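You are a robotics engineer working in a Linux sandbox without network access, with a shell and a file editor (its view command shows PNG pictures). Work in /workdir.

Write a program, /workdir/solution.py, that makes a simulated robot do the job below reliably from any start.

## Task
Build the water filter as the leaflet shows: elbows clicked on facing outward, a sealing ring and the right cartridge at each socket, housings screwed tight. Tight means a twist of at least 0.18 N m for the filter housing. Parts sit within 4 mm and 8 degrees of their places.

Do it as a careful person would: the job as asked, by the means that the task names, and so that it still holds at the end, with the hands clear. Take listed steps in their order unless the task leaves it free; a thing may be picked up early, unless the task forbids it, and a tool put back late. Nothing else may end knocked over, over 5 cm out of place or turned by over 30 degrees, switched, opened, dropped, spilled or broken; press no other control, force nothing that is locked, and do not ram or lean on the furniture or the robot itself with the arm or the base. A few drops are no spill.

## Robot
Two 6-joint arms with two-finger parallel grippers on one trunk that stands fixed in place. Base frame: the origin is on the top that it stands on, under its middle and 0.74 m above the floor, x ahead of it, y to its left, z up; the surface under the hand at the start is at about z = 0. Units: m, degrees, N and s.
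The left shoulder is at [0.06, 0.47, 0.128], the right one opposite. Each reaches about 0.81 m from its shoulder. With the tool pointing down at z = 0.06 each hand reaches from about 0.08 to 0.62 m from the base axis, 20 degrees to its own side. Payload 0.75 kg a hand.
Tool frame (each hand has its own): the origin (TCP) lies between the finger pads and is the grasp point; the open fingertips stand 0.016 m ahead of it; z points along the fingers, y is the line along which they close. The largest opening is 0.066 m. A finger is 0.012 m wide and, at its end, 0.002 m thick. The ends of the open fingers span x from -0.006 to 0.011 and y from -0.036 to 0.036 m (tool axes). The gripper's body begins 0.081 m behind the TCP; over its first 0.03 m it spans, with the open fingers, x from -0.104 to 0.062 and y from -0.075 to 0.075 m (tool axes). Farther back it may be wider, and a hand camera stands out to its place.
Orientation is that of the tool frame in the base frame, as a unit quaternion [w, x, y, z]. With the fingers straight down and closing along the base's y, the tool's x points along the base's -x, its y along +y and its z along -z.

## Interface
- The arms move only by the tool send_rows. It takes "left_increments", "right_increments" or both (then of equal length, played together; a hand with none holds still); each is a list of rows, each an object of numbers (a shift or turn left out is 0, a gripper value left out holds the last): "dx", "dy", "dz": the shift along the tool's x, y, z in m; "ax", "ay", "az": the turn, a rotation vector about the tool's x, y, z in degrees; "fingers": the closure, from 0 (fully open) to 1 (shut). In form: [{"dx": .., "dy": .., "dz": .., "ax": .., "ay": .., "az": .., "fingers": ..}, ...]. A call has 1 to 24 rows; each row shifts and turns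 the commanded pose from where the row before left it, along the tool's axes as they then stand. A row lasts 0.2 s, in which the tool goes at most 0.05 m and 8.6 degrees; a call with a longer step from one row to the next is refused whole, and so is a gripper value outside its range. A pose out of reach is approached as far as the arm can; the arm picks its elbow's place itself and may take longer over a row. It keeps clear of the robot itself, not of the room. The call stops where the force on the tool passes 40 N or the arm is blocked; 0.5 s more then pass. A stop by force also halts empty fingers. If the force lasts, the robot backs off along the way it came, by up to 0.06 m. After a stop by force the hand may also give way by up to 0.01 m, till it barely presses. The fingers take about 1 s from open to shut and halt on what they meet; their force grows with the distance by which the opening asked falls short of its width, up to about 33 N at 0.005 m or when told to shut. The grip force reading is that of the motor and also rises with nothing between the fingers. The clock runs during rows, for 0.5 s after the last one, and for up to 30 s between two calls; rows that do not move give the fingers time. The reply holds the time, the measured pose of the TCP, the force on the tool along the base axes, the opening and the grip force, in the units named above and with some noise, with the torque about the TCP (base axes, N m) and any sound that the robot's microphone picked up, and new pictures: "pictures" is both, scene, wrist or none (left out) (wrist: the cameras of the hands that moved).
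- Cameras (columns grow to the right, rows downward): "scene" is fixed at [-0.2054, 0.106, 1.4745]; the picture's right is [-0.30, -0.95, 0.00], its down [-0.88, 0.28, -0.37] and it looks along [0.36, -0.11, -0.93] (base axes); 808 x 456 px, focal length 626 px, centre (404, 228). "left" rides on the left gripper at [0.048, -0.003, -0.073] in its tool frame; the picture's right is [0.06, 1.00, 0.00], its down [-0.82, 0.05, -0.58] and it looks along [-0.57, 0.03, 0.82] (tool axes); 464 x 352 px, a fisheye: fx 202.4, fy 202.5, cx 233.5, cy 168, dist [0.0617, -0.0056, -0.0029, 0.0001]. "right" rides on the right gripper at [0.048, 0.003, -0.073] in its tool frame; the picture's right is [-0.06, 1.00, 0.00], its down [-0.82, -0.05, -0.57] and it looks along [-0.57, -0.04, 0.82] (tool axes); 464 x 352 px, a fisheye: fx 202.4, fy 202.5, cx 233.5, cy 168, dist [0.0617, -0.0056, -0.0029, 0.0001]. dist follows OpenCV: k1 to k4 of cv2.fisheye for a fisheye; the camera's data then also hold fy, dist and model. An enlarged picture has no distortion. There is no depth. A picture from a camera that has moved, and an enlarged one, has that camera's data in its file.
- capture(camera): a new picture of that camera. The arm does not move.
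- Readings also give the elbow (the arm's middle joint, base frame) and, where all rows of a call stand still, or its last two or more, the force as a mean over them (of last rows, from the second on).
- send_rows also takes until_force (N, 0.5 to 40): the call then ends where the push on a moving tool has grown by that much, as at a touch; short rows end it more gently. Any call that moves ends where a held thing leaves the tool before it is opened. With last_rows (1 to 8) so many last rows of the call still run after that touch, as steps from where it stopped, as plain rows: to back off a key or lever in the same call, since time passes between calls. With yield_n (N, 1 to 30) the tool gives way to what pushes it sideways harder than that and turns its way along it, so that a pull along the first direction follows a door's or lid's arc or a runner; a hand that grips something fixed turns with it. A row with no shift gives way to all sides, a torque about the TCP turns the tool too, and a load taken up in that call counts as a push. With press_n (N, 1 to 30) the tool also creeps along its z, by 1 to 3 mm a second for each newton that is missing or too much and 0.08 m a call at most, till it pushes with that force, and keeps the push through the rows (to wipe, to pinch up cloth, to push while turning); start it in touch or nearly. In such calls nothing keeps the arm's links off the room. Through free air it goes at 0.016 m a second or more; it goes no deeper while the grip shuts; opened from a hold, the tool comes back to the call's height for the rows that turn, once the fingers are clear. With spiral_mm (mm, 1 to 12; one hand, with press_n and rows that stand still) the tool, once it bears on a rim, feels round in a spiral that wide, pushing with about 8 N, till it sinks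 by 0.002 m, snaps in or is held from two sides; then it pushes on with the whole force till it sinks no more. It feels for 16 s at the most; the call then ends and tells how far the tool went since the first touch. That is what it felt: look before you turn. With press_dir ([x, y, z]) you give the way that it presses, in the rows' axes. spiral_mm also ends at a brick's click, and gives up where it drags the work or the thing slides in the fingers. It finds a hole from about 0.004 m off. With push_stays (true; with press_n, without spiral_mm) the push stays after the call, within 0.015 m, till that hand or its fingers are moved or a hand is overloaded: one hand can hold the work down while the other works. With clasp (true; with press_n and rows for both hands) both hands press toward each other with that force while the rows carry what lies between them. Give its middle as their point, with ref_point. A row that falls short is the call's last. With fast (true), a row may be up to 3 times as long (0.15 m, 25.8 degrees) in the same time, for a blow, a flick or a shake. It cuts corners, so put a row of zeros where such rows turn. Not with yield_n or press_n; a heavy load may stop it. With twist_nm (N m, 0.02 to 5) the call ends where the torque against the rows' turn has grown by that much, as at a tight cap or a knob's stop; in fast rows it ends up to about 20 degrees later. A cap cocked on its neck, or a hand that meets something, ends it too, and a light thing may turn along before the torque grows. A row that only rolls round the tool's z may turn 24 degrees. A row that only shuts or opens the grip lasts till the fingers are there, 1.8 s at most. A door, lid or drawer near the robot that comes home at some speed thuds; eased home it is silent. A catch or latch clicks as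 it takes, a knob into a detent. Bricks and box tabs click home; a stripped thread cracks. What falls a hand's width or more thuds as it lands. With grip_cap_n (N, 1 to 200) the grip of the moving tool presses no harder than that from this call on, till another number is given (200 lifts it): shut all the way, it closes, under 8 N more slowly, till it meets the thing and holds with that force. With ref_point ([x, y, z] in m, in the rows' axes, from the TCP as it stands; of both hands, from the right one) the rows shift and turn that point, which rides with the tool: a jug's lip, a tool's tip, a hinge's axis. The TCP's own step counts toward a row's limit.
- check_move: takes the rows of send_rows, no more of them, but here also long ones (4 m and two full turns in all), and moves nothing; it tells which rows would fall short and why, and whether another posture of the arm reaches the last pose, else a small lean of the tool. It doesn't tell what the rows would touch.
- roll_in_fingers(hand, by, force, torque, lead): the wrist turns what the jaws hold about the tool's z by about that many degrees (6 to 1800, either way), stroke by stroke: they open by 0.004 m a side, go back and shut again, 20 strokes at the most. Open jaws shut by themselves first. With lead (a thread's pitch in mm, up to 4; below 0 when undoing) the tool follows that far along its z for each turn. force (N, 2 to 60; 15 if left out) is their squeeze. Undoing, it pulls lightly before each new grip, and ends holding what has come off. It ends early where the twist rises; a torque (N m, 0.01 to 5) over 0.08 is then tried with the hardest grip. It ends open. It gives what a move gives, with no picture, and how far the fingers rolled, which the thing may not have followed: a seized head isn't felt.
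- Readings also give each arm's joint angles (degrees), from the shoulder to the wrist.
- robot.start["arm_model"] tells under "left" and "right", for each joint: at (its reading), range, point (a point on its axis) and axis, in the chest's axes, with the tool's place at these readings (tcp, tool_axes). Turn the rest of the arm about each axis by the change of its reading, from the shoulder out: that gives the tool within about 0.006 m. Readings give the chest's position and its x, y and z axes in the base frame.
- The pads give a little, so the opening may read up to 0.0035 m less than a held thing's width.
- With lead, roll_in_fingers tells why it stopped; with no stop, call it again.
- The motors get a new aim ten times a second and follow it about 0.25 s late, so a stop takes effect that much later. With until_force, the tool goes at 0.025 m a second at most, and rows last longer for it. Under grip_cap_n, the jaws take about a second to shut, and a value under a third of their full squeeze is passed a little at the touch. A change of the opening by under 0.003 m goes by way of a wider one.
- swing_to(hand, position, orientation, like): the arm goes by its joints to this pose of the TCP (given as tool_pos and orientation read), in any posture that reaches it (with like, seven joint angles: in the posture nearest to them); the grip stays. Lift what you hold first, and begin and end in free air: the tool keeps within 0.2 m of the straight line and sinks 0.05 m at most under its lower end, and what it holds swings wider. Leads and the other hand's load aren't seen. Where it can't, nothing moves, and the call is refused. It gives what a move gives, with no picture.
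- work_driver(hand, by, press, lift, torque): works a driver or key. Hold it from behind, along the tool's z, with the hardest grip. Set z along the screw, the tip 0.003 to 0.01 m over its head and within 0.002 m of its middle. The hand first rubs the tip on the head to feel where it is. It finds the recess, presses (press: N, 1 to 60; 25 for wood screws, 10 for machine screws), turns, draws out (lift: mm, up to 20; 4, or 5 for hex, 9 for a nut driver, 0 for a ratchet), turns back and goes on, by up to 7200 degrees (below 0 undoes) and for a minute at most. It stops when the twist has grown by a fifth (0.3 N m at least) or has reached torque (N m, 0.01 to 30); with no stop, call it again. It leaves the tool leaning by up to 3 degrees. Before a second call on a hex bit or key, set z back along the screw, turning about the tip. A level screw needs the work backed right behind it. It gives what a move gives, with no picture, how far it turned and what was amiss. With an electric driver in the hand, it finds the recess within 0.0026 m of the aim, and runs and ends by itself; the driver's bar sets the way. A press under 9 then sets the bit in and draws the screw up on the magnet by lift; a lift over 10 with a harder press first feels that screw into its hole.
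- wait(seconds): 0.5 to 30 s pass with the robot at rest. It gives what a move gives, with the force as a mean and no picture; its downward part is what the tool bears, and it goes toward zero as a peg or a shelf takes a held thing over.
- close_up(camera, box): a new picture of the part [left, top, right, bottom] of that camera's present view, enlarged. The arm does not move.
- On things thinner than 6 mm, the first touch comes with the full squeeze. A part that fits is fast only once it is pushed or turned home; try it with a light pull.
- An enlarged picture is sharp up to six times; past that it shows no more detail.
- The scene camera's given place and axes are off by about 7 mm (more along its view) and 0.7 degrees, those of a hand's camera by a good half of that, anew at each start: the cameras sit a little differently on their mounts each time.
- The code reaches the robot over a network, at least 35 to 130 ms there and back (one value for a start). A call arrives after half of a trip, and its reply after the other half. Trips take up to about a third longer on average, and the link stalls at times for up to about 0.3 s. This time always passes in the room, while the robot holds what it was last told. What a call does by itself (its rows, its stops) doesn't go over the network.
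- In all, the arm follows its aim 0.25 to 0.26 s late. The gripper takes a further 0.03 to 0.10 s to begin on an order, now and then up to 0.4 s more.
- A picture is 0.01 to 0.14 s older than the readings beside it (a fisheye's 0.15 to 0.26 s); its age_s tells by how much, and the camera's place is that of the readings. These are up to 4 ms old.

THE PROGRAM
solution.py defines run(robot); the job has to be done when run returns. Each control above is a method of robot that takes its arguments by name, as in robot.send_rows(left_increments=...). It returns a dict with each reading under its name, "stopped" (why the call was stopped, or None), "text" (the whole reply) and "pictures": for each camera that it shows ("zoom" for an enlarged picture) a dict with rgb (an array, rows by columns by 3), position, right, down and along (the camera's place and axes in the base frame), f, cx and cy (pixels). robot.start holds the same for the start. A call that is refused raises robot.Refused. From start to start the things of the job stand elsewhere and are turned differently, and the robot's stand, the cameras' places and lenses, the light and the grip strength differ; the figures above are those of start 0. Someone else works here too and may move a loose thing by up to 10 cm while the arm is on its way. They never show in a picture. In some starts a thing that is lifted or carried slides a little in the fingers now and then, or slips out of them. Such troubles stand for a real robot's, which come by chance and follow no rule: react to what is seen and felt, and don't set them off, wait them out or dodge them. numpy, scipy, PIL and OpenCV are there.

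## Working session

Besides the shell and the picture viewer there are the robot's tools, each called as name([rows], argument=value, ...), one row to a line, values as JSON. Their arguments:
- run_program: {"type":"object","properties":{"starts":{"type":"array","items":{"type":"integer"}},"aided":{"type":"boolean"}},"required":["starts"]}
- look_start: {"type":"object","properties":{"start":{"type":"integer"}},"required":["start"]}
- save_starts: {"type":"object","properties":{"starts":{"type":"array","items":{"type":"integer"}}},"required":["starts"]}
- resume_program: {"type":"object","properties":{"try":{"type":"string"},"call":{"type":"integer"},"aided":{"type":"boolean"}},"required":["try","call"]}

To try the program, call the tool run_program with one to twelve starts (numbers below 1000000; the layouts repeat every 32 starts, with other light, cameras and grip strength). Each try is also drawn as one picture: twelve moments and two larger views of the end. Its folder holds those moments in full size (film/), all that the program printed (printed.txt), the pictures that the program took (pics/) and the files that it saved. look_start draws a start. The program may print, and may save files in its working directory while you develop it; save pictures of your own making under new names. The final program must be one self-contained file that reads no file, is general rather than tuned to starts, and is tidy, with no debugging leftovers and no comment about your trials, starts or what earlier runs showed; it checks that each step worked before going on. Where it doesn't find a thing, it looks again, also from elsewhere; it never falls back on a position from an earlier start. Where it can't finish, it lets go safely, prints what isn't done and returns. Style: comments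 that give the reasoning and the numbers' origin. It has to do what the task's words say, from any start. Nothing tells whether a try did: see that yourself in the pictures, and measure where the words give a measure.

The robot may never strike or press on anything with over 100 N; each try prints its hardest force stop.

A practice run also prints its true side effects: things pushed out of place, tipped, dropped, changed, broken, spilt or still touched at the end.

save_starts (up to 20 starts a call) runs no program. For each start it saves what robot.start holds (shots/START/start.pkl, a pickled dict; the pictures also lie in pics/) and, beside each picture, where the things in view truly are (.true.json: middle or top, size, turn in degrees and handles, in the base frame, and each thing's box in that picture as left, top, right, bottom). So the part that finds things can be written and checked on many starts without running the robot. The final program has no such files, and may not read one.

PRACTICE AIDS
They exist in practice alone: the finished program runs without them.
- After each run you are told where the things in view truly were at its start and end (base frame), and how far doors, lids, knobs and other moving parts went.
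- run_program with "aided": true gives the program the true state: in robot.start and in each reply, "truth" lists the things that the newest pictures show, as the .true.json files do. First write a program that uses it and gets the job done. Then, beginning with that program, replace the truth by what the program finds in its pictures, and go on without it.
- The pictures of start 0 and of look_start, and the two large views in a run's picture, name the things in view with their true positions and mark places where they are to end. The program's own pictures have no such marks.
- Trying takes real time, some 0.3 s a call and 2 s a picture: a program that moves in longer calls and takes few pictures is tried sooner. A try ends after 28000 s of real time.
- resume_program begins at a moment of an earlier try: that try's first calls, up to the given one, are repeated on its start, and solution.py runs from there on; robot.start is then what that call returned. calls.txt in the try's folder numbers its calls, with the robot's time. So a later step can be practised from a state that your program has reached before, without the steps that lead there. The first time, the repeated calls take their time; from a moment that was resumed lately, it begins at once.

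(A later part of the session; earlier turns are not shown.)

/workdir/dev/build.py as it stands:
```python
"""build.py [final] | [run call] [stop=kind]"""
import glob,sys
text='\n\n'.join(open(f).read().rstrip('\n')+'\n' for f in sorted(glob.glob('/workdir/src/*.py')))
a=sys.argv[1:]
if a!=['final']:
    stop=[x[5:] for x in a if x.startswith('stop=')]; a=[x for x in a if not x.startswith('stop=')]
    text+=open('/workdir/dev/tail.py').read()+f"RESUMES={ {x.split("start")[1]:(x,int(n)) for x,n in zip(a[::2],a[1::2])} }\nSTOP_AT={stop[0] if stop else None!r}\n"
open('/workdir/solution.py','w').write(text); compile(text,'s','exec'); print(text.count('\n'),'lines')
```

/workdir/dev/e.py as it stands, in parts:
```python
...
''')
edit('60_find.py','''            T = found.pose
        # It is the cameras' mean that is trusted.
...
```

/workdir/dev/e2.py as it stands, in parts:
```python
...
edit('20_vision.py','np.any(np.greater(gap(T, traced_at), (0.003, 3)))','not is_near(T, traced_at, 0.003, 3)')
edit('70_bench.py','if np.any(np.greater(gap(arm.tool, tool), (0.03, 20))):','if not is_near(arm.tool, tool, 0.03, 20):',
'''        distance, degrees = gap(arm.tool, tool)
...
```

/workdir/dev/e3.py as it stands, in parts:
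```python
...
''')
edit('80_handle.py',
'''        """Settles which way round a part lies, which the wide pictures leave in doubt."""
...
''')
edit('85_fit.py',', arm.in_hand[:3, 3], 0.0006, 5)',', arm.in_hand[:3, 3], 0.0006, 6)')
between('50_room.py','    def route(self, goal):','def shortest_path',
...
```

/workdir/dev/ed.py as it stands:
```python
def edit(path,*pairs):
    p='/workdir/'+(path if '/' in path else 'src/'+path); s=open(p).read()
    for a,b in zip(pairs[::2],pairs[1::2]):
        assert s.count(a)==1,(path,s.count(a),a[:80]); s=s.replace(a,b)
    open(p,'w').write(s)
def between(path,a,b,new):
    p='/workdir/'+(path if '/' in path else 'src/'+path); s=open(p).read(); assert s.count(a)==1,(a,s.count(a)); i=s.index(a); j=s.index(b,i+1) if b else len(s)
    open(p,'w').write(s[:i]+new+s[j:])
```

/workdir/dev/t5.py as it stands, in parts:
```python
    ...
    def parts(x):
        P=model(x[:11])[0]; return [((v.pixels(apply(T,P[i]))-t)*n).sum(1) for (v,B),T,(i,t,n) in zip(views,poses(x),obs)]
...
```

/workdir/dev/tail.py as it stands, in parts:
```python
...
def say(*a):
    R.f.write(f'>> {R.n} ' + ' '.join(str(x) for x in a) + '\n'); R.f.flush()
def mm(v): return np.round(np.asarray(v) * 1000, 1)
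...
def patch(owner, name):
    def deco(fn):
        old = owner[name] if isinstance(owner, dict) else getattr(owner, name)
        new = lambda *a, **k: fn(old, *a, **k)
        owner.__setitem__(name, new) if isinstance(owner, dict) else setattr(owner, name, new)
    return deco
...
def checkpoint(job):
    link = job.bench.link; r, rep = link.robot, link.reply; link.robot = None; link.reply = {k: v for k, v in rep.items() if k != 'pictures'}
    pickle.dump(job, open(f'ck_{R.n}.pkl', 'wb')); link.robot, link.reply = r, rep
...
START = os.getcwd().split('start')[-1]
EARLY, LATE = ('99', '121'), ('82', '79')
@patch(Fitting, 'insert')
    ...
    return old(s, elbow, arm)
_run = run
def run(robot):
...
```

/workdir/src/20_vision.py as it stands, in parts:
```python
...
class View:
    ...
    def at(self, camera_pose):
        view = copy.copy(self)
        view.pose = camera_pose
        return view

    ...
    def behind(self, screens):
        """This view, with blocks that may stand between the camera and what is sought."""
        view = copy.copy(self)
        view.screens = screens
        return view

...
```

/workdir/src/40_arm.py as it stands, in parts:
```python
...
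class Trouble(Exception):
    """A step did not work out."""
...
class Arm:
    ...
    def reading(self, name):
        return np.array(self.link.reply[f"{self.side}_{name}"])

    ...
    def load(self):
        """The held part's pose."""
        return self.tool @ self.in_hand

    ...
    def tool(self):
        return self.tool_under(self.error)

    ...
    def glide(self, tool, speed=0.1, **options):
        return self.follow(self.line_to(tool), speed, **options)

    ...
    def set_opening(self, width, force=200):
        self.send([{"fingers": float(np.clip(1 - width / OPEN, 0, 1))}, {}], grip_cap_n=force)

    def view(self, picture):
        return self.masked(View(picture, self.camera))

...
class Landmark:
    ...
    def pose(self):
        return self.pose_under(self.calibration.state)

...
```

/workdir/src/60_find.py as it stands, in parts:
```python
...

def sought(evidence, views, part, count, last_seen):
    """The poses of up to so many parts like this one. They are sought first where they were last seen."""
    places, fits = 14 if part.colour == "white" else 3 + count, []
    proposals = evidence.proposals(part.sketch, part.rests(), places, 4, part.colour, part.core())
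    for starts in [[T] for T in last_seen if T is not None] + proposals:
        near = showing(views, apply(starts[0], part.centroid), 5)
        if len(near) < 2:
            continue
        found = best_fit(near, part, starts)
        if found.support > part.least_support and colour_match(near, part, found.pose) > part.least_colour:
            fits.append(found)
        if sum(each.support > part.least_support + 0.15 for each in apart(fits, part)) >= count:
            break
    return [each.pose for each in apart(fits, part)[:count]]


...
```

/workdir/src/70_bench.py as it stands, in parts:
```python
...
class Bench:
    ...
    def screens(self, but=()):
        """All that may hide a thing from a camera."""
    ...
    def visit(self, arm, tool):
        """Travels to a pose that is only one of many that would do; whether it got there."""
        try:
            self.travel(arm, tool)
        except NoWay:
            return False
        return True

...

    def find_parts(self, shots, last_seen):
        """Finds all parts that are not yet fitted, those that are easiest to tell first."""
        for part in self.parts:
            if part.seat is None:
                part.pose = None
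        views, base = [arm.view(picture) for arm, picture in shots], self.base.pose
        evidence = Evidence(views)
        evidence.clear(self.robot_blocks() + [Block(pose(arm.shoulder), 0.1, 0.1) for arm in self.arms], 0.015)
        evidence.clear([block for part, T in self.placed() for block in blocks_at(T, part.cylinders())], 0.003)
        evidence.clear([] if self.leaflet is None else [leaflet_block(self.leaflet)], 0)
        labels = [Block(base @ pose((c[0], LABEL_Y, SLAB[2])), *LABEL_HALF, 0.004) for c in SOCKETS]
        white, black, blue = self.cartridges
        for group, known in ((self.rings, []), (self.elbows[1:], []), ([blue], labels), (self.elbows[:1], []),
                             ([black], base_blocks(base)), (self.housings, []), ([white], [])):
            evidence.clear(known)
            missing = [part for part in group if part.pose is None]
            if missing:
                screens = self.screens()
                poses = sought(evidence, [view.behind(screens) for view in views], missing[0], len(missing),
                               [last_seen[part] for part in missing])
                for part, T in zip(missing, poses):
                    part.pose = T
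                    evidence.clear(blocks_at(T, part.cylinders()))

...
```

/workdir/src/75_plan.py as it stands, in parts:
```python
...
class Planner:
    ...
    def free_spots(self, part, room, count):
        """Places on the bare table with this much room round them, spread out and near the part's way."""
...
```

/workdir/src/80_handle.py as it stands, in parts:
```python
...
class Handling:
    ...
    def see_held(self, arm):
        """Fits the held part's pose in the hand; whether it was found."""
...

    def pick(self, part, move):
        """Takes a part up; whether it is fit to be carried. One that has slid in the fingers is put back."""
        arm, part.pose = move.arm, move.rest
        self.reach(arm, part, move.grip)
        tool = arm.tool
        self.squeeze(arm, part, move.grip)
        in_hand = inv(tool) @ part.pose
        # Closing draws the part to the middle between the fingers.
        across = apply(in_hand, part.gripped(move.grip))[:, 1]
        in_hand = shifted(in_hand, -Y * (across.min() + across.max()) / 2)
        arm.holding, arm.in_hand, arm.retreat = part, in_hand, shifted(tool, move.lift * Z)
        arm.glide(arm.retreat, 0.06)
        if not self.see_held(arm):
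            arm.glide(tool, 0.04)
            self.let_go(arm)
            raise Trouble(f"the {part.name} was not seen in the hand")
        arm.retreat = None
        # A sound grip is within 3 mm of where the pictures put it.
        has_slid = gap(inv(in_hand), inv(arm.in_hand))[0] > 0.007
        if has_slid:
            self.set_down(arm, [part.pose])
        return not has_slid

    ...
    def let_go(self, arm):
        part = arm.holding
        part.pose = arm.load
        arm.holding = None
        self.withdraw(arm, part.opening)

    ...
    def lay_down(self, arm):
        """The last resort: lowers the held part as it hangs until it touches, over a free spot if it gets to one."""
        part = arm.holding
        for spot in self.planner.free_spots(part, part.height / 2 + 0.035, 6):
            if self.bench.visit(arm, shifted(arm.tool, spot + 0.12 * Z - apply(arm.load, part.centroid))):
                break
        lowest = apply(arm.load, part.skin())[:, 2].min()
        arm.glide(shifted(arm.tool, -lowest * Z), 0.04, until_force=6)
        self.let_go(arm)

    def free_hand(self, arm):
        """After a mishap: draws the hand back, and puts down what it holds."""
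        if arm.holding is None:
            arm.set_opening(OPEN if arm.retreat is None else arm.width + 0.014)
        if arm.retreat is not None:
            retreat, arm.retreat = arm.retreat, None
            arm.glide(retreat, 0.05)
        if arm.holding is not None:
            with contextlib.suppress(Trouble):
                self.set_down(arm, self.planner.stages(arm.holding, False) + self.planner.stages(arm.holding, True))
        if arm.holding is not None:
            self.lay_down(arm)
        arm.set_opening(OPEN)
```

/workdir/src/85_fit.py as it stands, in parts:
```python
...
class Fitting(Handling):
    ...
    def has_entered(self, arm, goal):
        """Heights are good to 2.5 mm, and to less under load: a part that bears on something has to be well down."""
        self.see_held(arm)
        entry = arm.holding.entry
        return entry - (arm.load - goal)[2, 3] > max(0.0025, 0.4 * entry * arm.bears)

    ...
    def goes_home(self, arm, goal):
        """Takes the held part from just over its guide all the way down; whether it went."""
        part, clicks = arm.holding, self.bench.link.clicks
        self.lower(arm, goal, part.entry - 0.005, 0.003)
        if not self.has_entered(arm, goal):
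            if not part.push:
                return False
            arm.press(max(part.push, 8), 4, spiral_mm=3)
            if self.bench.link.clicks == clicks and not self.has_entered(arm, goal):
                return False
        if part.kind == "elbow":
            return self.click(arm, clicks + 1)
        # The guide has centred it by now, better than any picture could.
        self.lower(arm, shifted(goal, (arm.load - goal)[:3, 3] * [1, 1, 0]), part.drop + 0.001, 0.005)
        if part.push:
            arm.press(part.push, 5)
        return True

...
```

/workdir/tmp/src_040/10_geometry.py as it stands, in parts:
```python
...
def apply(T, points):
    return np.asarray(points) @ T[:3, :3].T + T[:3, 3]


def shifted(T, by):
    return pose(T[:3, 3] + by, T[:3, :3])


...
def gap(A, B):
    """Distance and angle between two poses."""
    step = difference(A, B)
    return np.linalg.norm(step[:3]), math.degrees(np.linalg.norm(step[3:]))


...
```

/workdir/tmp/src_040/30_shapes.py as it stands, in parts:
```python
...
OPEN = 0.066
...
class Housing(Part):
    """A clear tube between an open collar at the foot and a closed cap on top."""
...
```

```bash
cd /workdir/dev; cp -r ../src ../tmp/src_042; cat > e1.py <<'E'
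from ed import edit
edit('85_fit.py',
'''            if self.bench.link.clicks == clicks and not self.has_entered(arm, goal):
                return False
''','''            # A housing may have caught on its thread by now, and must not be pulled at. A look from outside will tell.
            if part.kind != "housing" and self.bench.link.clicks == clicks and not self.has_entered(arm, goal):
                return False
''')
edit('80_handle.py',
'''    def pick(self, part, move):
''','''    def ease_up(self, arm):
        """Lifts the held part a little. If it is fast on the base, it is let go, or it would take the base along."""
        part, start = arm.holding, arm.tool
        arm.glide(shifted(start, 0.012 * Z), 0.06)
        # In free air a lift reads as a pull of up to 6 N, and trails by 2 mm. The base tips from 15 N on.
        if arm.reading("contact_force")[2] < -8 and (arm.tool - start)[2, 3] < 0.006:
            arm.glide(shifted(arm.tool, -0.01 * Z), 0.04)
            self.let_go(arm)
            raise Trouble(f"the {part.name} is fast on the base")

    def pick(self, part, move):
''',
'''        arm.glide(arm.retreat, 0.06)
        if not self.see_held(arm):
''','''        self.ease_up(arm)
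        arm.glide(arm.retreat, 0.06)
        if not self.see_held(arm):
''',
'''        for spot in self.planner.free_spots(part, part.height / 2 + 0.035, 6):
            if self.bench.visit(arm, shifted(arm.tool, spot + 0.12 * Z - apply(arm.load, part.centroid))):
                break
''','''        for spot in self.planner.free_spots(part, part.height / 2 + 0.035, 6):
            above = shifted(arm.tool, spot + 0.12 * Z - apply(arm.load, part.centroid))
            # Once something has stopped the arm, it does not push on elsewhere.
            if self.bench.visit(arm, above) or self.bench.link.reply["stopped"]:
                break
''',
'''            arm.set_opening(OPEN if arm.retreat is None else arm.width + 0.014)
        if arm.retreat is not None:
''','''            arm.set_opening(OPEN if arm.retreat is None else arm.width + 0.014)
        elif arm.retreat is not None:
            with contextlib.suppress(Trouble):
                self.ease_up(arm)
        if arm.retreat is not None:
''')
edit('70_bench.py',
'''    def find_parts(self, shots, last_seen):
        """Finds all parts that are not yet fitted, those that are easiest to tell first."""
''','''    def open_threads(self):
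        """Where a housing may have come down over a fitted cartridge. Its cap would be too high for the evidence."""
        covered = [part.seat for part in self.housings if part.seat is not None]
        seats = [pose((*part.seat[:2, 3], Housing.level)) for part in self.cartridges if part.seat is not None]
        return [self.base.pose @ seat for seat in seats if all(gap(seat, other)[0] > 0.02 for other in covered)]

    def find_parts(self, shots, last_seen):
        """Finds all parts that are not yet fitted, those that are easiest to tell first."""
''',
'''                screens = self.screens()
                poses = sought(evidence, [view.behind(screens) for view in views], missing[0], len(missing),
                               [last_seen[part] for part in missing])
''','''                screens, likely = self.screens(), [last_seen[part] for part in missing]
                likely += self.open_threads() if group is self.housings else []
                poses = sought(evidence, [view.behind(screens) for view in views], missing[0], len(missing), likely)
''')
edit('60_find.py',
'''def sought(evidence, views, part, count, last_seen):
    """The poses of up to so many parts like this one. They are sought first where they were last seen."""
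''','''def sought(evidence, views, part, count, likely):
    """The poses of up to so many parts like this one. They are sought first in the likely poses."""
''','''for T in last_seen if T is not None]''','''for T in likely if T is not None]''')
E
python3 e1.py; cat ed.py; cd ..; diff -r tmp/src_042 src | head -100; grep -c stopped shots/0/start.pkl; python3 -c "
import pickle; d=pickle.load(open('/workdir/shots/0/start.pkl','rb')); print(d.keys())"
```

```text
def edit(path,*pairs):
    p='/workdir/'+(path if '/' in path else 'src/'+path); s=open(p).read()
    for a,b in zip(pairs[::2],pairs[1::2]):
        assert s.count(a)==1,(path,s.count(a),a[:80]); s=s.replace(a,b)
    open(p,'w').write(s)
def between(path,a,b,new):
    p='/workdir/'+(path if '/' in path else 'src/'+path); s=open(p).read(); assert s.count(a)==1,(a,s.count(a)); i=s.index(a); j=s.index(b,i+1) if b else len(s)
    open(p,'w').write(s[:i]+new+s[j:])
diff -r tmp/src_042/60_find.py src/60_find.py
177,178c177,178
< def sought(evidence, views, part, count, last_seen):
<     """The poses of up to so many parts like this one. They are sought first where they were last seen."""
---
> def sought(evidence, views, part, count, likely):
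>     """The poses of up to so many parts like this one. They are sought first in the likely poses."""
181c181
<     for starts in [[T] for T in last_seen if T is not None] + proposals:
---
>     for starts in [[T] for T in likely if T is not None] + proposals:
diff -r tmp/src_042/70_bench.py src/70_bench.py
231a232,237
>     def open_threads(self):
>         """Where a housing may have come down over a fitted cartridge. Its cap would be too high for the evidence."""
>         covered = [part.seat for part in self.housings if part.seat is not None]
>         seats = [pose((*part.seat[:2, 3], Housing.level)) for part in self.cartridges if part.seat is not None]
>         return [self.base.pose @ seat for seat in seats if all(gap(seat, other)[0] > 0.02 for other in covered)]
> 
249,251c255,257
<                 screens = self.screens()
<                 poses = sought(evidence, [view.behind(screens) for view in views], missing[0], len(missing),
<                                [last_seen[part] for part in missing])
---
>                 screens, likely = self.screens(), [last_seen[part] for part in missing]
>                 likely += self.open_threads() if group is self.housings else []
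>                 poses = sought(evidence, [view.behind(screens) for view in views], missing[0], len(missing), likely)
diff -r tmp/src_042/80_handle.py src/80_handle.py
156a157,166
>     def ease_up(self, arm):
>         """Lifts the held part a little. If it is fast on the base, it is let go, or it would take the base along."""
>         part, start = arm.holding, arm.tool
>         arm.glide(shifted(start, 0.012 * Z), 0.06)
>         # In free air a lift reads as a pull of up to 6 N, and trails by 2 mm. The base tips from 15 N on.
>         if arm.reading("contact_force")[2] < -8 and (arm.tool - start)[2, 3] < 0.006:
>             arm.glide(shifted(arm.tool, -0.01 * Z), 0.04)
>             self.let_go(arm)
>             raise Trouble(f"the {part.name} is fast on the base")
> 
167a178
>         self.ease_up(arm)
225c236,238
<             if self.bench.visit(arm, shifted(arm.tool, spot + 0.12 * Z - apply(arm.load, part.centroid))):
---
>             above = shifted(arm.tool, spot + 0.12 * Z - apply(arm.load, part.centroid))
>             # Once something has stopped the arm, it does not push on elsewhere.
>             if self.bench.visit(arm, above) or self.bench.link.reply["stopped"]:
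234a248,250
>         elif arm.retreat is not None:
>             with contextlib.suppress(Trouble):
>                 self.ease_up(arm)
diff -r tmp/src_042/85_fit.py src/85_fit.py
75c75,76
<             if self.bench.link.clicks == clicks and not self.has_entered(arm, goal):
---
>             # A housing may have caught on its thread by now, and must not be pulled at. A look from outside will tell.
>             if part.kind != "housing" and self.bench.link.clicks == clicks and not self.has_entered(arm, goal):
1
dict_keys(['stopped', 'text', 't', 'left_tool_pos', 'left_orientation', 'left_contact_force', 'left_moment', 'left_grip_width', 'left_grasp_force', 'left_joint angles', 'left_elbow', 'right_tool_pos', 'right_orientation', 'right_contact_force', 'right_moment', 'right_grip_width', 'right_grasp_force', 'right_joint angles', 'right_elbow', 'chest position', 'chest axes', 'pictures', 'arm_model'])
```

```bash
cd /workdir/dev; cp tail.py tail_042.py; cat > e2.py <<'E'
from ed import between, edit
between('dev/tail.py', "EARLY, LATE = (", "_run = run", '''SAB = START in ('40', '49', '107', '72')
COUNT = {}
def nth(key):
    COUNT[key] = COUNT.get(key, 0) + 1; return COUNT[key]
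@patch(Job, 'fit')
def _(old, s, parts, seat):
    if SAB and parts[0].kind == 'housing' and nth('fit') == 1:
        say('SABOTAGE survey'); raise Trouble('sabotage')
    return old(s, parts, seat)
@patch(Fitting, 'insert')
def _(old, s, arm, seat):
    part = arm.holding; T = part.pose; r = old(s, arm, seat)
    if SAB and part.kind == 'housing' and nth('insert') == 1:
        part.pose = T; say('SABOTAGE slip'); raise Trouble('sabotage')
    return r
@patch(Fitting, 'turn_on')
def _(old, s, arm, cap, degrees):
    r = old(s, arm, cap, degrees)
    if SAB and not r and len(JOB.tight) == 1 and nth('turn') == 1:
        h = next(p for p in s.bench.housings if p.seat is not None and p not in JOB.tight); h.seat = None; COUNT['deny'] = 1
        say('SABOTAGE caught'); raise Trouble('sabotage')
    return r
@patch(Fitting, 'is_seated')
def _(old, s, part, seat, arm=None):
    if COUNT.pop('deny', 0): return False
    return old(s, part, seat, arm)
@patch(Handling, 'ease_up')
def _(old, s, arm):
    z = arm.tool[2, 3]
    try: old(s, arm)
    finally: say('eased', mm(arm.tool[2, 3] - z), arm.reading('contact_force')[2])
@patch(G, 'best_fit')
def _(old, views, part, starts, *a):
    f = old(views, part, starts, *a)
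    if part.kind == 'housing' and len(starts) == 1: say('likely', mm(starts[0][:3, 3]), round(f.support, 2), mm(f.pose[:3, 3]))
    return f
@patch(Fitting, 'face_outward')
def _(old, s, elbow, arm=None):
    if arm is None:
        checkpoint(JOB); say('STEP last check', elbow.name)
    return old(s, elbow, arm)
''')
E
python3 e2.py; python3 build.py
```

```text
2979 lines
```

run_program(starts=[65,40,49,97,72,129])

```text
start 65: the program ran to its end; ended at 2016 s after 1176 calls; force stops 0; side effects: none; picture: runs/043_start65/film.png
truly, at the start (base frame, m): filter base middle [0.221, -0.072, 0.027], turned -172.0 degrees; sealing ring middle [0.289, 0.381, 0.023], turned 80.0 degrees; sediment cartridge middle [0.42, 0.282, 0.065], turned -113.0 degrees; sealing ring middle [0.274, 0.301, 0.023], turned 80.0 degrees; carbon cartridge middle [0.383, 0.135, 0.053], turned 43.0 degrees; sealing ring middle [0.259, 0.22, 0.023], turned 80.0 degrees; membrane cartridge middle [0.434, 0.357, 0.065], turned 6.0 degrees; filter housing middle [0.445, -0.163, 0.027], turned 2.0 degrees; filter housing middle [0.309, -0.324, 0.075], turned -14.0 degrees; filter housing middle [0.407, -0.406, 0.075], turned 106.0 degrees; blue elbow middle [0.242, -0.192, 0.009], turned 6.0 degrees; green elbow middle [0.199, -0.361, 0.009], turned -171.0 degrees; ribbed board middle [0.343, 0.288, 0.014], turned -100.0 degrees; leaflet middle [0.62, -0.039, 0.133], turned -89.0 degrees; peg board middle [0.348, -0.363, 0.012], turned -91.0 degrees
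truly, at the end (base frame, m): filter base middle [0.222, -0.076, 0.027], turned -173.0 degrees; sealing ring middle [0.31, -0.085, 0.033], turned -58.0 degrees; sediment cartridge middle [0.31, -0.085, 0.083], turned -176.0 degrees; sealing ring middle [0.225, -0.096, 0.033], turned 102.0 degrees; carbon cartridge middle [0.224, -0.096, 0.083], turned 96.0 degrees; sealing ring middle [0.139, -0.107, 0.033], turned 11.0 degrees; membrane cartridge middle [0.139, -0.107, 0.083], turned 95.0 degrees; filter housing middle [0.139, -0.107, 0.097], turned -74.0 degrees; filter housing middle [0.31, -0.085, 0.097], turned -88.0 degrees; filter housing middle [0.224, -0.096, 0.097], turned 63.0 degrees; blue elbow middle [0.33, -0.016, 0.046], turned -173.0 degrees; green elbow middle [0.102, -0.046, 0.046], turned -172.0 degrees; peg board middle [0.348, -0.363, 0.012], turned -91.0 degrees; ribbed board middle [0.343, 0.288, 0.014], turned -100.0 degrees; folded t-shirt middle [0.325, 0.7, 0.03], turned -89.0 degrees; folded t-shirt middle [0.333, 0.703, 0.01], turned -91.0 degrees
Setback: the green elbow is not where it was.
Setback: the green elbow has slipped out of the fingers.
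Setback: the membrane cartridge has slipped out of the fingers.
The filter is built.

start 40: the program ran to its end; ended at 2119 s after 1272 calls; force stops 0; side effects: none; picture: runs/043_start40/film.png
truly, at the start (base frame, m): filter base middle [0.32, -0.009, 0.027], turned -19.0 degrees; sealing ring middle [0.262, 0.334, 0.023], turned 93.0 degrees; sediment cartridge middle [0.342, 0.241, 0.065], turned 144.0 degrees; sealing ring middle [0.267, 0.252, 0.023], turned 93.0 degrees; carbon cartridge middle [0.386, 0.148, 0.065], turned 93.0 degrees; sealing ring middle [0.271, 0.17, 0.023], turned 93.0 degrees; membrane cartridge middle [0.419, 0.338, 0.065], turned 176.0 degrees; filter housing middle [0.406, -0.223, 0.075], turned 120.0 degrees; filter housing middle [0.473, -0.332, 0.075], turned 8.0 degrees; filter housing middle [0.513, -0.481, 0.027], turned -146.0 degrees; blue elbow middle [0.243, -0.266, 0.028], turned 126.0 degrees; green elbow middle [0.275, -0.315, 0.028], turned 104.0 degrees; ribbed board middle [0.337, 0.256, 0.014], turned -87.0 degrees; peg board middle [0.349, -0.312, 0.012], turned -84.0 degrees; leaflet middle [0.616, 0.0, 0.133], turned -93.0 degrees
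truly, at the end (base frame, m): filter base middle [0.331, -0.015, 0.027], turned -21.0 degrees; sealing ring middle [0.338, 0.003, 0.033], turned 160.0 degrees; sediment cartridge middle [0.257, 0.034, 0.083], turned 58.0 degrees; sealing ring middle [0.258, 0.034, 0.033], turned -8.0 degrees; carbon cartridge middle [0.338, 0.004, 0.083], turned 43.0 degrees; sealing ring middle [0.418, -0.027, 0.033], turned 118.0 degrees; membrane cartridge middle [0.418, -0.028, 0.083], turned -139.0 degrees; filter housing middle [0.178, -0.183, 0.028], turned 100.0 degrees; filter housing middle [0.418, -0.028, 0.106], turned 28.0 degrees; filter housing middle [0.513, -0.481, 0.027], turned -146.0 degrees; blue elbow middle [0.207, -0.017, 0.046], turned -20.0 degrees; green elbow middle [0.422, -0.1, 0.046], turned -21.0 degrees; peg board middle [0.349, -0.313, 0.012], turned -84.0 degrees; ribbed board middle [0.337, 0.256, 0.014], turned -87.0 degrees; folded t-shirt middle [0.326, 0.7, 0.03], turned -89.0 degrees; red t-shirt middle [0.114, 0.692, 0.02], its own corners (two of the hem, then the upper outer ends) [[0.07, 0.713, 0.001], [0.102, 0.709, 0.002], [0.052, 0.722, 0.003], [0.145, 0.638, 0.001]], the middle of its top edge [0.122, 0.761, 0.002], 28% lying open
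Setback: sabotage.
Setback: sabotage.
Setback: something is in the way of the filter housing.
Setback: something is in the way of the filter housing.
Setback: something is in the way of the filter housing.
Setback: the filter housing was not seen in the hand.
Setback: something is in the way of the filter housing.
Giving up: 7 attempts at a step have failed.
Not done: filter housing, filter housing, filter housing, making sure that the elbows are latched and face outward.

start 49: the program ran to its end; ended at 2039 s after 1210 calls; force stops 0; side effects: none; picture: runs/043_start49/film.png
truly, at the start (base frame, m): filter base middle [0.276, -0.077, 0.027], turned -179.0 degrees; sealing ring middle [0.245, 0.312, 0.023], turned 91.0 degrees; sediment cartridge middle [0.307, 0.252, 0.065], turned -99.0 degrees; sealing ring middle [0.246, 0.23, 0.023], turned 91.0 degrees; carbon cartridge middle [0.425, 0.117, 0.065], turned 4.0 degrees; sealing ring middle [0.248, 0.148, 0.023], turned 91.0 degrees; membrane cartridge middle [0.425, 0.316, 0.065], turned -100.0 degrees; filter housing middle [0.451, -0.263, 0.075], turned -74.0 degrees; filter housing middle [0.53, -0.416, 0.028], turned -102.0 degrees; filter housing middle [0.366, -0.504, 0.063], turned 107.0 degrees; blue elbow middle [0.329, -0.24, 0.028], turned 69.0 degrees; green elbow middle [0.33, -0.326, 0.028], turned -19.0 degrees; ribbed board middle [0.316, 0.231, 0.014], turned -89.0 degrees; peg board middle [0.349, -0.34, 0.012], turned -99.0 degrees; leaflet middle [0.627, -0.018, 0.133], turned -91.0 degrees
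truly, at the end (base frame, m): filter base middle [0.276, -0.077, 0.027], turned -179.0 degrees; sealing ring middle [0.276, -0.096, 0.033], turned 91.0 degrees; sediment cartridge middle [0.363, -0.097, 0.083], turned 166.0 degrees; sealing ring middle [0.362, -0.096, 0.033], turned -45.0 degrees; carbon cartridge middle [0.277, -0.098, 0.083], turned -146.0 degrees; sealing ring middle [0.19, -0.098, 0.033], turned -179.0 degrees; membrane cartridge middle [0.19, -0.098, 0.083], turned -115.0 degrees; filter housing middle [0.363, -0.097, 0.102], turned -126.0 degrees; filter housing middle [0.088, -0.256, 0.028], turned 46.0 degrees; filter housing middle [0.597, -0.572, 0.028], turned -47.0 degrees; blue elbow middle [0.391, -0.03, 0.046], turned 180.0 degrees; green elbow middle [0.161, -0.032, 0.046], turned -180.0 degrees; peg board middle [0.35, -0.34, 0.012], turned -99.0 degrees; ribbed board middle [0.316, 0.231, 0.014], turned -89.0 degrees; folded t-shirt middle [0.326, 0.7, 0.03], turned -89.0 degrees; folded t-shirt middle [0.334, 0.703, 0.01], turned -91.0 degrees
Setback: sabotage.
Setback: sabotage.
Setback: something is in the way of the filter housing.
Setback: something is in the way of the filter housing.
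Setback: the filter housing has slipped out of the fingers.
Setback: something is in the way of the filter housing.
Setback: something is in the way of the filter housing.
Giving up: 7 attempts at a step have failed.
Not done: filter housing, filter housing, filter housing, making sure that the elbows are latched and face outward.

start 97: the program ran to its end; ended at 1531 s after 906 calls; force stops 0; side effects: none; picture: runs/043_start97/film.png
truly, at the start (base frame, m): filter base middle [0.221, -0.072, 0.027], turned -172.0 degrees; sealing ring middle [0.289, 0.381, 0.023], turned 80.0 degrees; sediment cartridge middle [0.42, 0.282, 0.065], turned -113.0 degrees; sealing ring middle [0.274, 0.301, 0.023], turned 80.0 degrees; carbon cartridge middle [0.383, 0.135, 0.053], turned 43.0 degrees; sealing ring middle [0.259, 0.22, 0.023], turned 80.0 degrees; membrane cartridge middle [0.434, 0.357, 0.065], turned 6.0 degrees; filter housing middle [0.445, -0.163, 0.027], turned 2.0 degrees; filter housing middle [0.309, -0.324, 0.075], turned -14.0 degrees; filter housing middle [0.407, -0.406, 0.075], turned 106.0 degrees; blue elbow middle [0.242, -0.192, 0.009], turned 6.0 degrees; green elbow middle [0.199, -0.361, 0.009], turned -171.0 degrees; ribbed board middle [0.343, 0.288, 0.014], turned -100.0 degrees; leaflet middle [0.62, -0.039, 0.133], turned -89.0 degrees; peg board middle [0.348, -0.363, 0.012], turned -91.0 degrees
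truly, at the end (base frame, m): filter base middle [0.222, -0.075, 0.027], turned -173.0 degrees; sealing ring middle [0.31, -0.085, 0.033], turned -78.0 degrees; sediment cartridge middle [0.311, -0.085, 0.083], turned 105.0 degrees; sealing ring middle [0.225, -0.094, 0.033], turned 101.0 degrees; carbon cartridge middle [0.225, -0.095, 0.083], turned -99.0 degrees; sealing ring middle [0.139, -0.105, 0.033], turned 11.0 degrees; membrane cartridge middle [0.139, -0.106, 0.083], turned 44.0 degrees; filter housing middle [0.139, -0.105, 0.097], turned -75.0 degrees; filter housing middle [0.31, -0.085, 0.097], turned 3.0 degrees; filter housing middle [0.225, -0.095, 0.097], turned 136.0 degrees; blue elbow middle [0.331, -0.016, 0.046], turned -175.0 degrees; green elbow middle [0.102, -0.044, 0.046], turned -172.0 degrees; peg board middle [0.348, -0.363, 0.012], turned -91.0 degrees; ribbed board middle [0.343, 0.288, 0.014], turned -100.0 degrees; folded t-shirt middle [0.325, 0.7, 0.03], turned -89.0 degrees; folded t-shirt middle [0.333, 0.703, 0.01], turned -91.0 degrees
The filter is built.

start 72: the program ran to its end; ended at 2162 s after 1254 calls; force stops 0; side effects: none; picture: runs/043_start72/film.png
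truly, at the start (base frame, m): filter base middle [0.32, -0.009, 0.027], turned -19.0 degrees; sealing ring middle [0.262, 0.334, 0.023], turned 93.0 degrees; sediment cartridge middle [0.342, 0.241, 0.065], turned 144.0 degrees; sealing ring middle [0.267, 0.252, 0.023], turned 93.0 degrees; carbon cartridge middle [0.386, 0.148, 0.065], turned 93.0 degrees; sealing ring middle [0.271, 0.17, 0.023], turned 93.0 degrees; membrane cartridge middle [0.419, 0.338, 0.065], turned 176.0 degrees; filter housing middle [0.406, -0.223, 0.075], turned 120.0 degrees; filter housing middle [0.473, -0.332, 0.075], turned 8.0 degrees; filter housing middle [0.513, -0.481, 0.027], turned -146.0 degrees; blue elbow middle [0.243, -0.266, 0.028], turned 126.0 degrees; green elbow middle [0.275, -0.315, 0.028], turned 104.0 degrees; ribbed board middle [0.337, 0.256, 0.014], turned -87.0 degrees; peg board middle [0.349, -0.312, 0.012], turned -84.0 degrees; leaflet middle [0.616, 0.0, 0.133], turned -93.0 degrees
truly, at the end (base frame, m): filter base middle [0.32, -0.01, 0.027], turned -19.0 degrees; sealing ring middle [0.407, -0.019, 0.033], turned -78.0 degrees; sediment cartridge middle [0.245, 0.036, 0.083], turned 170.0 degrees; sealing ring middle [0.246, 0.037, 0.033], turned 104.0 degrees; carbon cartridge middle [0.327, 0.009, 0.083], turned 148.0 degrees; sealing ring middle [0.328, 0.009, 0.033], turned 102.0 degrees; membrane cartridge middle [0.408, -0.021, 0.083], turned -98.0 degrees; filter housing middle [0.408, -0.02, 0.104], turned -21.0 degrees; filter housing middle [0.076, -0.19, 0.027], turned 90.0 degrees; filter housing middle [0.513, -0.481, 0.027], turned -146.0 degrees; blue elbow middle [0.196, -0.016, 0.046], turned -20.0 degrees; green elbow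 middle [0.414, -0.092, 0.046], turned -19.0 degrees; peg board middle [0.349, -0.312, 0.012], turned -84.0 degrees; ribbed board middle [0.337, 0.256, 0.014], turned -87.0 degrees; folded t-shirt middle [0.326, 0.7, 0.03], turned -89.0 degrees; red t-shirt middle [0.114, 0.692, 0.02], its own corners (two of the hem, then the upper outer ends) [[0.07, 0.713, 0.001], [0.102, 0.709, 0.002], [0.052, 0.722, 0.003], [0.145, 0.638, 0.001]], the middle of its top edge [0.122, 0.761, 0.002], 28% lying open
Setback: sabotage.
Setback: sabotage.
Setback: something is in the way of the filter housing.
Setback: the filter housing was not seen in the hand.
Setback: something is in the way of the filter housing.
Setback: the filter housing sits badly in the hand.
Setback: something is in the way of the filter housing.
Giving up: 7 attempts at a step have failed.
Not done: filter housing, filter housing, filter housing, making sure that the elbows are latched and face outward.

start 129: the program ran to its end; ended at 1514 s after 936 calls; force stops 0; side effects: none; picture: runs/043_start129/film.png
truly, at the start (base frame, m): filter base middle [0.221, -0.072, 0.027], turned -172.0 degrees; sealing ring middle [0.289, 0.381, 0.023], turned 80.0 degrees; sediment cartridge middle [0.42, 0.282, 0.065], turned -113.0 degrees; sealing ring middle [0.274, 0.3, 0.023], turned 80.0 degrees; carbon cartridge middle [0.383, 0.135, 0.053], turned 43.0 degrees; sealing ring middle [0.259, 0.22, 0.023], turned 80.0 degrees; membrane cartridge middle [0.434, 0.357, 0.065], turned 6.0 degrees; filter housing middle [0.445, -0.164, 0.027], turned 2.0 degrees; filter housing middle [0.309, -0.324, 0.075], turned -14.0 degrees; filter housing middle [0.407, -0.407, 0.075],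 turned 106.0 degrees; blue elbow middle [0.242, -0.192, 0.009], turned 6.0 degrees; green elbow middle [0.199, -0.361, 0.009], turned -171.0 degrees; ribbed board middle [0.343, 0.288, 0.014], turned -100.0 degrees; peg board middle [0.348, -0.363, 0.012], turned -91.0 degrees; leaflet middle [0.62, -0.039, 0.133], turned -89.0 degrees
truly, at the end (base frame, m): filter base middle [0.222, -0.077, 0.027], turned -173.0 degrees; sealing ring middle [0.139, -0.107, 0.033], turned 39.0 degrees; sediment cartridge middle [0.309, -0.085, 0.083], turned 105.0 degrees; sealing ring middle [0.31, -0.085, 0.033], turned 103.0 degrees; carbon cartridge middle [0.224, -0.097, 0.083], turned 20.0 degrees; sealing ring middle [0.225, -0.097, 0.033], turned -109.0 degrees; membrane cartridge middle [0.139, -0.107, 0.083], turned 166.0 degrees; filter housing middle [0.139, -0.108, 0.097], turned -89.0 degrees; filter housing middle [0.309, -0.086, 0.097], turned -102.0 degrees; filter housing middle [0.224, -0.097, 0.097], turned 137.0 degrees; blue elbow middle [0.33, -0.016, 0.046], turned -173.0 degrees; green elbow middle [0.101, -0.046, 0.046], turned -173.0 degrees; peg board middle [0.348, -0.363, 0.012], turned -91.0 degrees; ribbed board middle [0.343, 0.288, 0.014], turned -100.0 degrees; folded t-shirt middle [0.326, 0.7, 0.03], turned -89.0 degrees; folded t-shirt middle [0.334, 0.703, 0.01], turned -91.0 degrees
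The filter is built.
```

```bash
cd /workdir/dev; for r in 40 49 72; do echo == $r; grep ">>" ../runs/043_start$r/spy.txt | grep -E "likely|SABOT|SURVEY|TROUBLE|STEP filter|PLAN filter|SEATED filter" | cut -c4-150 | head -60; done
```

```text
== 40
75 SURVEY 18s missing [] leaflet True [True, True] base [321.  -11.2] -19.0
395 TROUBLE (soft) put back
434 STEP filter housing t=616.5 real=685 cpu=92
434 SABOTAGE survey
434 TROUBLE sabotage
474 likely [ 479.3 -433.    28.1] 0.81 [ 479.3 -433.9   27.2]
474 likely [ 407.3 -225.1   12.5] 0.83 [ 407.1 -225.2   11.5]
474 likely [ 474.9 -335.6    9.2] 0.77 [ 473.6 -336.2   11.6]
474 SURVEY 12s missing [] leaflet True [True, True] base [320.8 -11.7] -18.9
474 STEP filter housing t=679.7 real=755 cpu=104
474 PLAN filter housing [ 474.3 -335.7   74.1] tilt 1 cost 2.1 right lean 19 grip 20 [  1.3   0.  115.3]  1s
476 PLAN filter housing [ 471.5 -336.2   74.8] tilt 1 cost 2.1 right lean 19 grip 20 [  1.3   0.  115.3]  1s
519 SABOTAGE slip
519 TROUBLE sabotage
558 likely [ 405.2 -226.4   12.2] 0.85 [ 407.7 -226.2   11.7]
558 likely [ 476.1 -433.6   28. ] 0.84 [ 479.6 -434.9   26.7]
558 likely [ 472.4 -335.3   12.5] 0.07 [ 473.  -336.8   13.1]
593 likely [ 405.2 -226.4   12.2] 0.89 [ 408.4 -226.6   11.2]
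593 likely [ 476.1 -433.6   28. ] 0.88 [ 480.5 -436.    28.8]
593 likely [ 472.4 -335.3   12.5] 0.06 [ 474.9 -335.3   12. ]
627 likely [ 405.2 -226.4   12.2] 0.87 [ 408.9 -226.9   10.2]
627 likely [ 476.1 -433.6   28. ] 0.8 [ 480.2 -436.    29.3]
627 likely [ 472.4 -335.3   12.5] 0.06 [ 469.9 -336.3   15. ]
627 SURVEY 48s missing ['filter housing'] leaflet True [True, True] base [321.5 -11.9] -19.1
627 STEP filter housing t=939.1 real=1041 cpu=161
627 PLAN filter housing [ 409.6 -226.3   72.7] tilt 1 cost 2.2 right lean 29 grip 30 [  0.3   0.  115.4]  1s
629 PLAN filter housing [ 408.6 -226.4   74.9] tilt 1 cost 2.2 right lean 19 grip 20 [  1.3   0.  115.3]  1s
647 TROUBLE something is in the way of the filter housing
700 likely [ 110.2 -127.5    4.3] 0.78 [ 111.2 -129.2    4.5]
700 likely [ 482.6 -436.1   23.5] 0.87 [ 480.6 -435.4   28.5]
735 likely [ 110.2 -127.5    4.3] 0.82 [ 112.2 -129.6    2. ]
735 likely [ 482.6 -436.1   23.5] 0.85 [ 481.  -435.7   28.1]
771 likely [ 110.2 -127.5    4.3] 0.88 [ 111.9 -129.5    0.5]
771 likely [ 482.6 -436.1   23.5] 0.87 [ 481.4 -435.8   27.4]
771 SURVEY 44s missing ['filter housing'] leaflet True [True, True] base [323.3 -11.7] -19.1
771 STEP filter housing t=1200.3 real=1320 cpu=214
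771 PLAN filter housing [ 112.1 -128.4   63. ] tilt 1 cost 2.2 right lean 29 grip 30 [  0.3   0.  115.4]  1s
796 TROUBLE something is in the way of the filter housing
814 TROUBLE the filter housing did not stay as it was set down
850 likely [ 109.2 -125.1    0. ] 0.25 [ 114.9 -122.5    9.9]
850 likely [ 481.4 -435.8   27.4] 0.89 [ 480.4 -436.2   29.5]
884 likely [ 109.2 -125.1    0. ] 0.16 [ 110.6 -123.4    3.3]
884 likely [ 481.4 -435.8   27.4] 0.9 [ 480.8 -436.1   28.3]
918 likely [ 109.2 -125.1    0. ] 0.15 [ 111.1 -123.5    2.5]
918 likely [ 481.4 -435.8   27.4] 0.89 [ 482.2 -435.7   25.5]
918 SURVEY 42s missing ['filter housing'] leaflet True [True, True] base [323.  -11.9] -19.1
918 STEP filter housing t=1465.1 real=1608 cpu=269
918 PLAN filter housing [ 109.9 -159.3   64.8] tilt 0 cost 2.2 right lean 30 grip 30 [  0.3   0.  115.4]  1s
942 TROUBLE something is in the way of the filter housing
995 likely [ 482.2 -435.7   25.5] 0.86 [ 481.8 -437.1   26.5]
995 likely [  16.7 -189.3   31.4] 0.86 [  18.7 -194.5   31.9]
1031 likely [ 482.2 -435.7   25.5] 0.88 [ 481.8 -436.4   26.7]
1031 likely [  16.7 -189.3   31.4] 0.84 [  15.4 -193.3   29.5]
1066 likely [ 482.2 -435.7   25.5] 0.89 [ 480.9 -436.5   28. ]
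1066 likely [  16.7 -189.3   31.4] 0.84 [  15.5 -193.3   29.5]
1066 SURVEY 44s missing ['filter housing'] leaflet True [True, True] base [323.2 -11.2] -19.1
1066 STEP filter housing t=1736.0 real=1926 cpu=323
1073 PLAN filter housing [  78.  -192.9   29.8] tilt 90 cost 3.8 right lean 30 grip 60 [ -2.4   0.  114.8]  3s
1093 TROUBLE the filter housing was not seen in the hand
1108 TROUBLE the filter housing did not stay as it was set down
== 49
76 SURVEY 15s missing [] leaflet True [True, True] base [271.4 -77. ] -179.7
410 STEP filter housing t=587.2 real=654 cpu=94
410 SABOTAGE survey
410 TROUBLE sabotage
450 likely [ 360.1 -505.2    0.7] 0.85 [ 358.6 -506.1    1.2]
450 likely [ 463.5 -404.7   31. ] 0.86 [ 462.9 -406.7   31.6]
450 likely [ 447.4 -263.8   12.4] 0.82 [ 445.9 -265.8   12.4]
450 SURVEY 8s missing [] leaflet True [True, True] base [271.3 -77.7] -179.8
450 STEP filter housing t=651.0 real=719 cpu=102
450 PLAN filter housing [ 446.3 -265.2   74.8] tilt 1 cost 1.6 right lean 9 grip 10 [  2.2   0.  115. ]  1s
452 PLAN filter housing [ 447.7 -265.1   74.8] tilt 0 cost 1.6 right lean 10 grip 10 [  2.2   0.  115. ]  1s
492 SABOTAGE slip
492 TROUBLE sabotage
531 likely [ 462.9 -406.7   31.6] 0.82 [ 463.9 -406.5   29.1]
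531 likely [ 358.6 -506.1    1.2] 0.88 [ 359.8 -506.8    0.7]
531 likely [ 446.5 -265.    12.2] 0.18 [ 457.2 -262.7    4.2]
566 likely [ 462.9 -406.7   31.6] 0.8 [ 464.5 -407.8   31.1]
566 likely [ 358.6 -506.1    1.2] 0.94 [ 360.7 -507.9   -1. ]
566 likely [ 446.5 -265.    12.2] 0.12 [ 455.7 -261.4    7.6]
600 likely [ 462.9 -406.7   31.6] 0.8 [ 465.  -407.7   32.5]
600 likely [ 358.6 -506.1    1.2] 0.94 [ 361.6 -507.4    0.3]
600 likely [ 446.5 -265.    12.2] 0.16 [ 455.9 -267.     8.7]
600 SURVEY 48s missing ['filter housing'] leaflet True [True, True] base [273.1 -77.3] -179.9
600 STEP filter housing t=902.7 real=991 cpu=160
600 PLAN filter housing [ 361.9 -507.5   62.4] tilt 1 cost 1.6 right lean 9 grip 10 [  2.2   0.  115. ]  1s
602 PLAN filter housing [ 362.6 -509.    62.8] tilt 1 cost 1.6 right lean 9 grip 10 [  2.2   0.  115. ]  1s
628 TROUBLE something is in the way of the filter housing
681 likely [ 408.7 -548.5    1.8] 0.85 [ 407.  -548.2    2. ]
681 likely [ 464.7 -410.3   31.8] 0.85 [ 466.4 -407.1   28.2]
716 likely [ 408.7 -548.5    1.8] 0.84 [ 407.6 -547.7    0.5]
716 likely [ 464.7 -410.3   31.8] 0.85 [ 466.8 -407.1   29.9]
752 likely [ 408.7 -548.5    1.8] 0.87 [ 407.9 -547.8    1. ]
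752 likely [ 464.7 -410.3   31.8] 0.81 [ 466.3 -407.1   30.7]
752 SURVEY 45s missing ['filter housing'] leaflet True [True, True] base [272.1 -77.5] -179.8
752 STEP filter housing t=1183.6 real=1300 cpu=216
752 PLAN filter housing [ 408.7 -547.3   64. ] tilt 1 cost 1.6 right lean 1 grip 0 [  3.    0.  114.5]  1s
754 PLAN filter housing [ 408.3 -548.5   62.9] tilt 1 cost 1.6 right lean 1 grip 0 [  3.    0.  114.5]  1s
782 TROUBLE something is in the way of the filter housing
799 TROUBLE the filter housing did not stay as it was set down
835 likely [ 530.6 -550.8    0. ] 0.19 [ 535.4 -554.4   -2.5]
835 likely [ 466.3 -408.2   27.7] 0.84 [ 466.2 -407.8   32. ]
869 likely [ 530.6 -550.8    0. ] 0.13 [ 533.9 -552.2   -0.3]
869 likely [ 466.3 -408.2   27.7] 0.85 [ 466.7 -407.2   30.6]
903 likely [ 530.6 -550.8    0. ] 0.12 [ 534.  -559.     3.3]
903 likely [ 466.3 -408.2   27.7] 0.83 [ 466.9 -407.    29.1]
903 SURVEY 45s missing ['filter housing'] leaflet True [True, True] base [273.9 -77.5] -179.7
903 STEP filter housing t=1453.0 real=1604 cpu=279
910 PLAN filter housing [ 528.5 -419.6   27.8] tilt 90 cost 4.9 right lean 10 grip 80 [ -3.9   0.  113.7]  2s
926 TROUBLE the filter housing has slipped out of the fingers
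965 likely [ 637.9 -534.8   32.3] 0.83 [ 641.  -537.6   29.4]
965 likely [ 464.  -407.2   27. ] 0.23 [ 466.6 -405.5   15.1]
1001 likely [ 637.9 -534.8   32.3] 0.8 [ 640.6 -536.8   27.7]
1001 likely [ 464.  -407.2   27. ] 0.22 [ 462.8 -404.3   25.1]
1001 SURVEY 27s missing [] leaflet True [True, True] base [273.6 -77.5] -179.6
1001 STEP filter housing t=1647.3 real=1804 cpu=313
1009 PLAN filter housing [ 171.3 -317.8   28.3] tilt 90 cost 3.8 right lean 30 grip 60 [ -2.4   0.  114.8]  2s
1033 TROUBLE something is in the way of the filter housing
1088 likely [  16.8 -249.    32.2] 0.83 [  14.3 -255.6   31.3]
1088 likely [ 639.5 -535.6   27.8] 0.84 [ 640.  -536.3   28.6]
1088 likely [ 188.2 -363.3   29.2] 0.18 [ 191.6 -362.8   24.4]
== 72
75 SURVEY 20s missing [] leaflet True [True, True] base [320.  -10.8] -19.0
414 STEP filter housing t=604.7 real=690 cpu=87
414 SABOTAGE survey
414 TROUBLE sabotage
454 likely [ 478.5 -432.    28.1] 0.82 [ 479.  -433.    26.6]
454 likely [ 406.4 -224.7   12.8] 0.85 [ 405.9 -225.4   12.7]
454 likely [ 473.8 -333.2   12.5] 0.77 [ 473.1 -334.8   11.9]
454 SURVEY 12s missing [] leaflet True [True, True] base [319.1 -11.1] -19.0
454 STEP filter housing t=668.5 real=768 cpu=98
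454 PLAN filter housing [ 406.  -225.    74.6] tilt 0 cost 2.1 right lean 20 grip 20 [  1.3   0.  115.3]  1s
501 SABOTAGE slip
501 TROUBLE sabotage
540 likely [ 405.3 -225.1   12.9] 0.1 [ 405.1 -223.5   10.5]
540 likely [ 479.  -433.    26.6] 0.8 [ 479.1 -434.7   26.7]
540 likely [ 473.3 -333.9   12.1] 0.76 [ 473.  -337.3   12.1]
575 likely [ 405.3 -225.1   12.9] 0.05 [ 399.8 -229.7   15.5]
575 likely [ 479.  -433.    26.6] 0.85 [ 480.3 -434.9   27. ]
575 likely [ 473.3 -333.9   12.1] 0.79 [ 473.8 -337.    12. ]
609 likely [ 405.3 -225.1   12.9] 0.06 [ 396.9 -229.6   10.2]
609 likely [ 479.  -433.    26.6] 0.85 [ 480.9 -434.8   26. ]
609 likely [ 473.3 -333.9   12.1] 0.81 [ 474.1 -337.1   12.5]
609 SURVEY 49s missing ['filter housing'] leaflet True [True, True] base [321.5 -12.4] -19.6
609 STEP filter housing t=931.0 real=1063 cpu=155
609 PLAN filter housing [ 476.1 -335.9   75.2] tilt 0 cost 2.2 right lean 20 grip 20 [  1.3   0.  115.3]  1s
611 PLAN filter housing [ 474.3 -336.3   74.6] tilt 0 cost 2.2 right lean 20 grip 20 [  1.3   0.  115.3]  1s
634 TROUBLE something is in the way of the filter housing
652 TROUBLE the filter housing did not stay as it was set down
689 likely [ 479.  -433.9   27.9] 0.9 [ 479.7 -434.4   28. ]
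689 likely [ 109.1 -124.2    0. ] 0.31 [ 110.5 -122.5   -0.4]
724 likely [ 479.  -433.9   27.9] 0.93 [ 480.5 -434.5   25.6]
724 likely [ 109.1 -124.2    0. ] 0.26 [ 110.5 -122.9   -3.7]
760 likely [ 479.  -433.9   27.9] 0.94 [ 480.4 -434.5   26.3]
760 likely [ 109.1 -124.2    0. ] 0.23 [ 113.  -126.3   -0.4]
760 SURVEY 43s missing ['filter housing'] leaflet True [True, True] base [323.  -12.6] -19.5
760 STEP filter housing t=1208.5 real=1370 cpu=210
768 PLAN filter housing [108.2 -99.3  28.5] tilt 90 cost 4.1 right lean 20 grip 70 [ -3.2   0.  114.4]  3s
792 TROUBLE the filter housing was not seen in the hand
807 TROUBLE the filter housing did not stay as it was set down
843 likely [ 480.4 -434.5   26.3] 0.88 [ 480.6 -435.5   25.7]
843 likely [  16.  -187.7   27.7] 0.3 [  12.1 -190.    24.1]
877 likely [ 480.4 -434.5   26.3] 0.89 [ 480.4 -435.2   26.2]
877 likely [  16.  -187.7   27.7] 0.25 [  14.  -190.2   23.3]
911 likely [ 480.4 -434.5   26.3] 0.92 [ 480.4 -434.8   27.4]
911 likely [  16.  -187.7   27.7] 0.24 [  13.8 -190.1   23.3]
911 SURVEY 42s missing ['filter housing'] leaflet True [True, True] base [322.5 -12.3] -19.6
911 STEP filter housing t=1501.9 real=1692 cpu=269
917 PLAN filter housing [  51.6 -189.9   29. ] tilt 90 cost 3.8 right lean 30 grip 60 [ -2.4   0.  114.8]  2s
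919 PLAN filter housing [  50.7 -189.3   28. ] tilt 90 cost 3.8 right lean 30 grip 60 [ -2.4   0.  114.8]  2s
937 TROUBLE something is in the way of the filter housing
989 likely [ 480.4 -434.6   27.5] 0.89 [ 480.9 -435.8   26. ]
989 likely [  17.7 -185.2   31.7] 0.85 [  18.4 -189.9   32.9]
1025 likely [ 480.4 -434.6   27.5] 0.9 [ 480.9 -435.1   26.5]
1025 likely [  17.7 -185.2   31.7] 0.86 [  16.4 -188.3   29.6]
1060 likely [ 480.4 -434.6   27.5] 0.95 [ 480.9 -435.1   27.5]
1060 likely [  17.7 -185.2   31.7] 0.86 [  16.5 -188.3   29.5]
1060 SURVEY 46s missing [] leaflet True [True, True] base [322.4 -12.2] -19.6
1060 STEP filter housing t=1782.5 real=1993 cpu=326
1067 PLAN filter housing [  79.1 -188.3   28.8] tilt 90 cost 3.8 right lean 30 grip 60 [ -2.4   0.  114.8]  2s
1070 PLAN filter housing [  78.2 -187.5   28. ] tilt 90 cost 3.8 right lean 30 grip 60 [ -2.4   0.  114.8]  2s
1088 TROUBLE the filter housing sits badly in the hand
```

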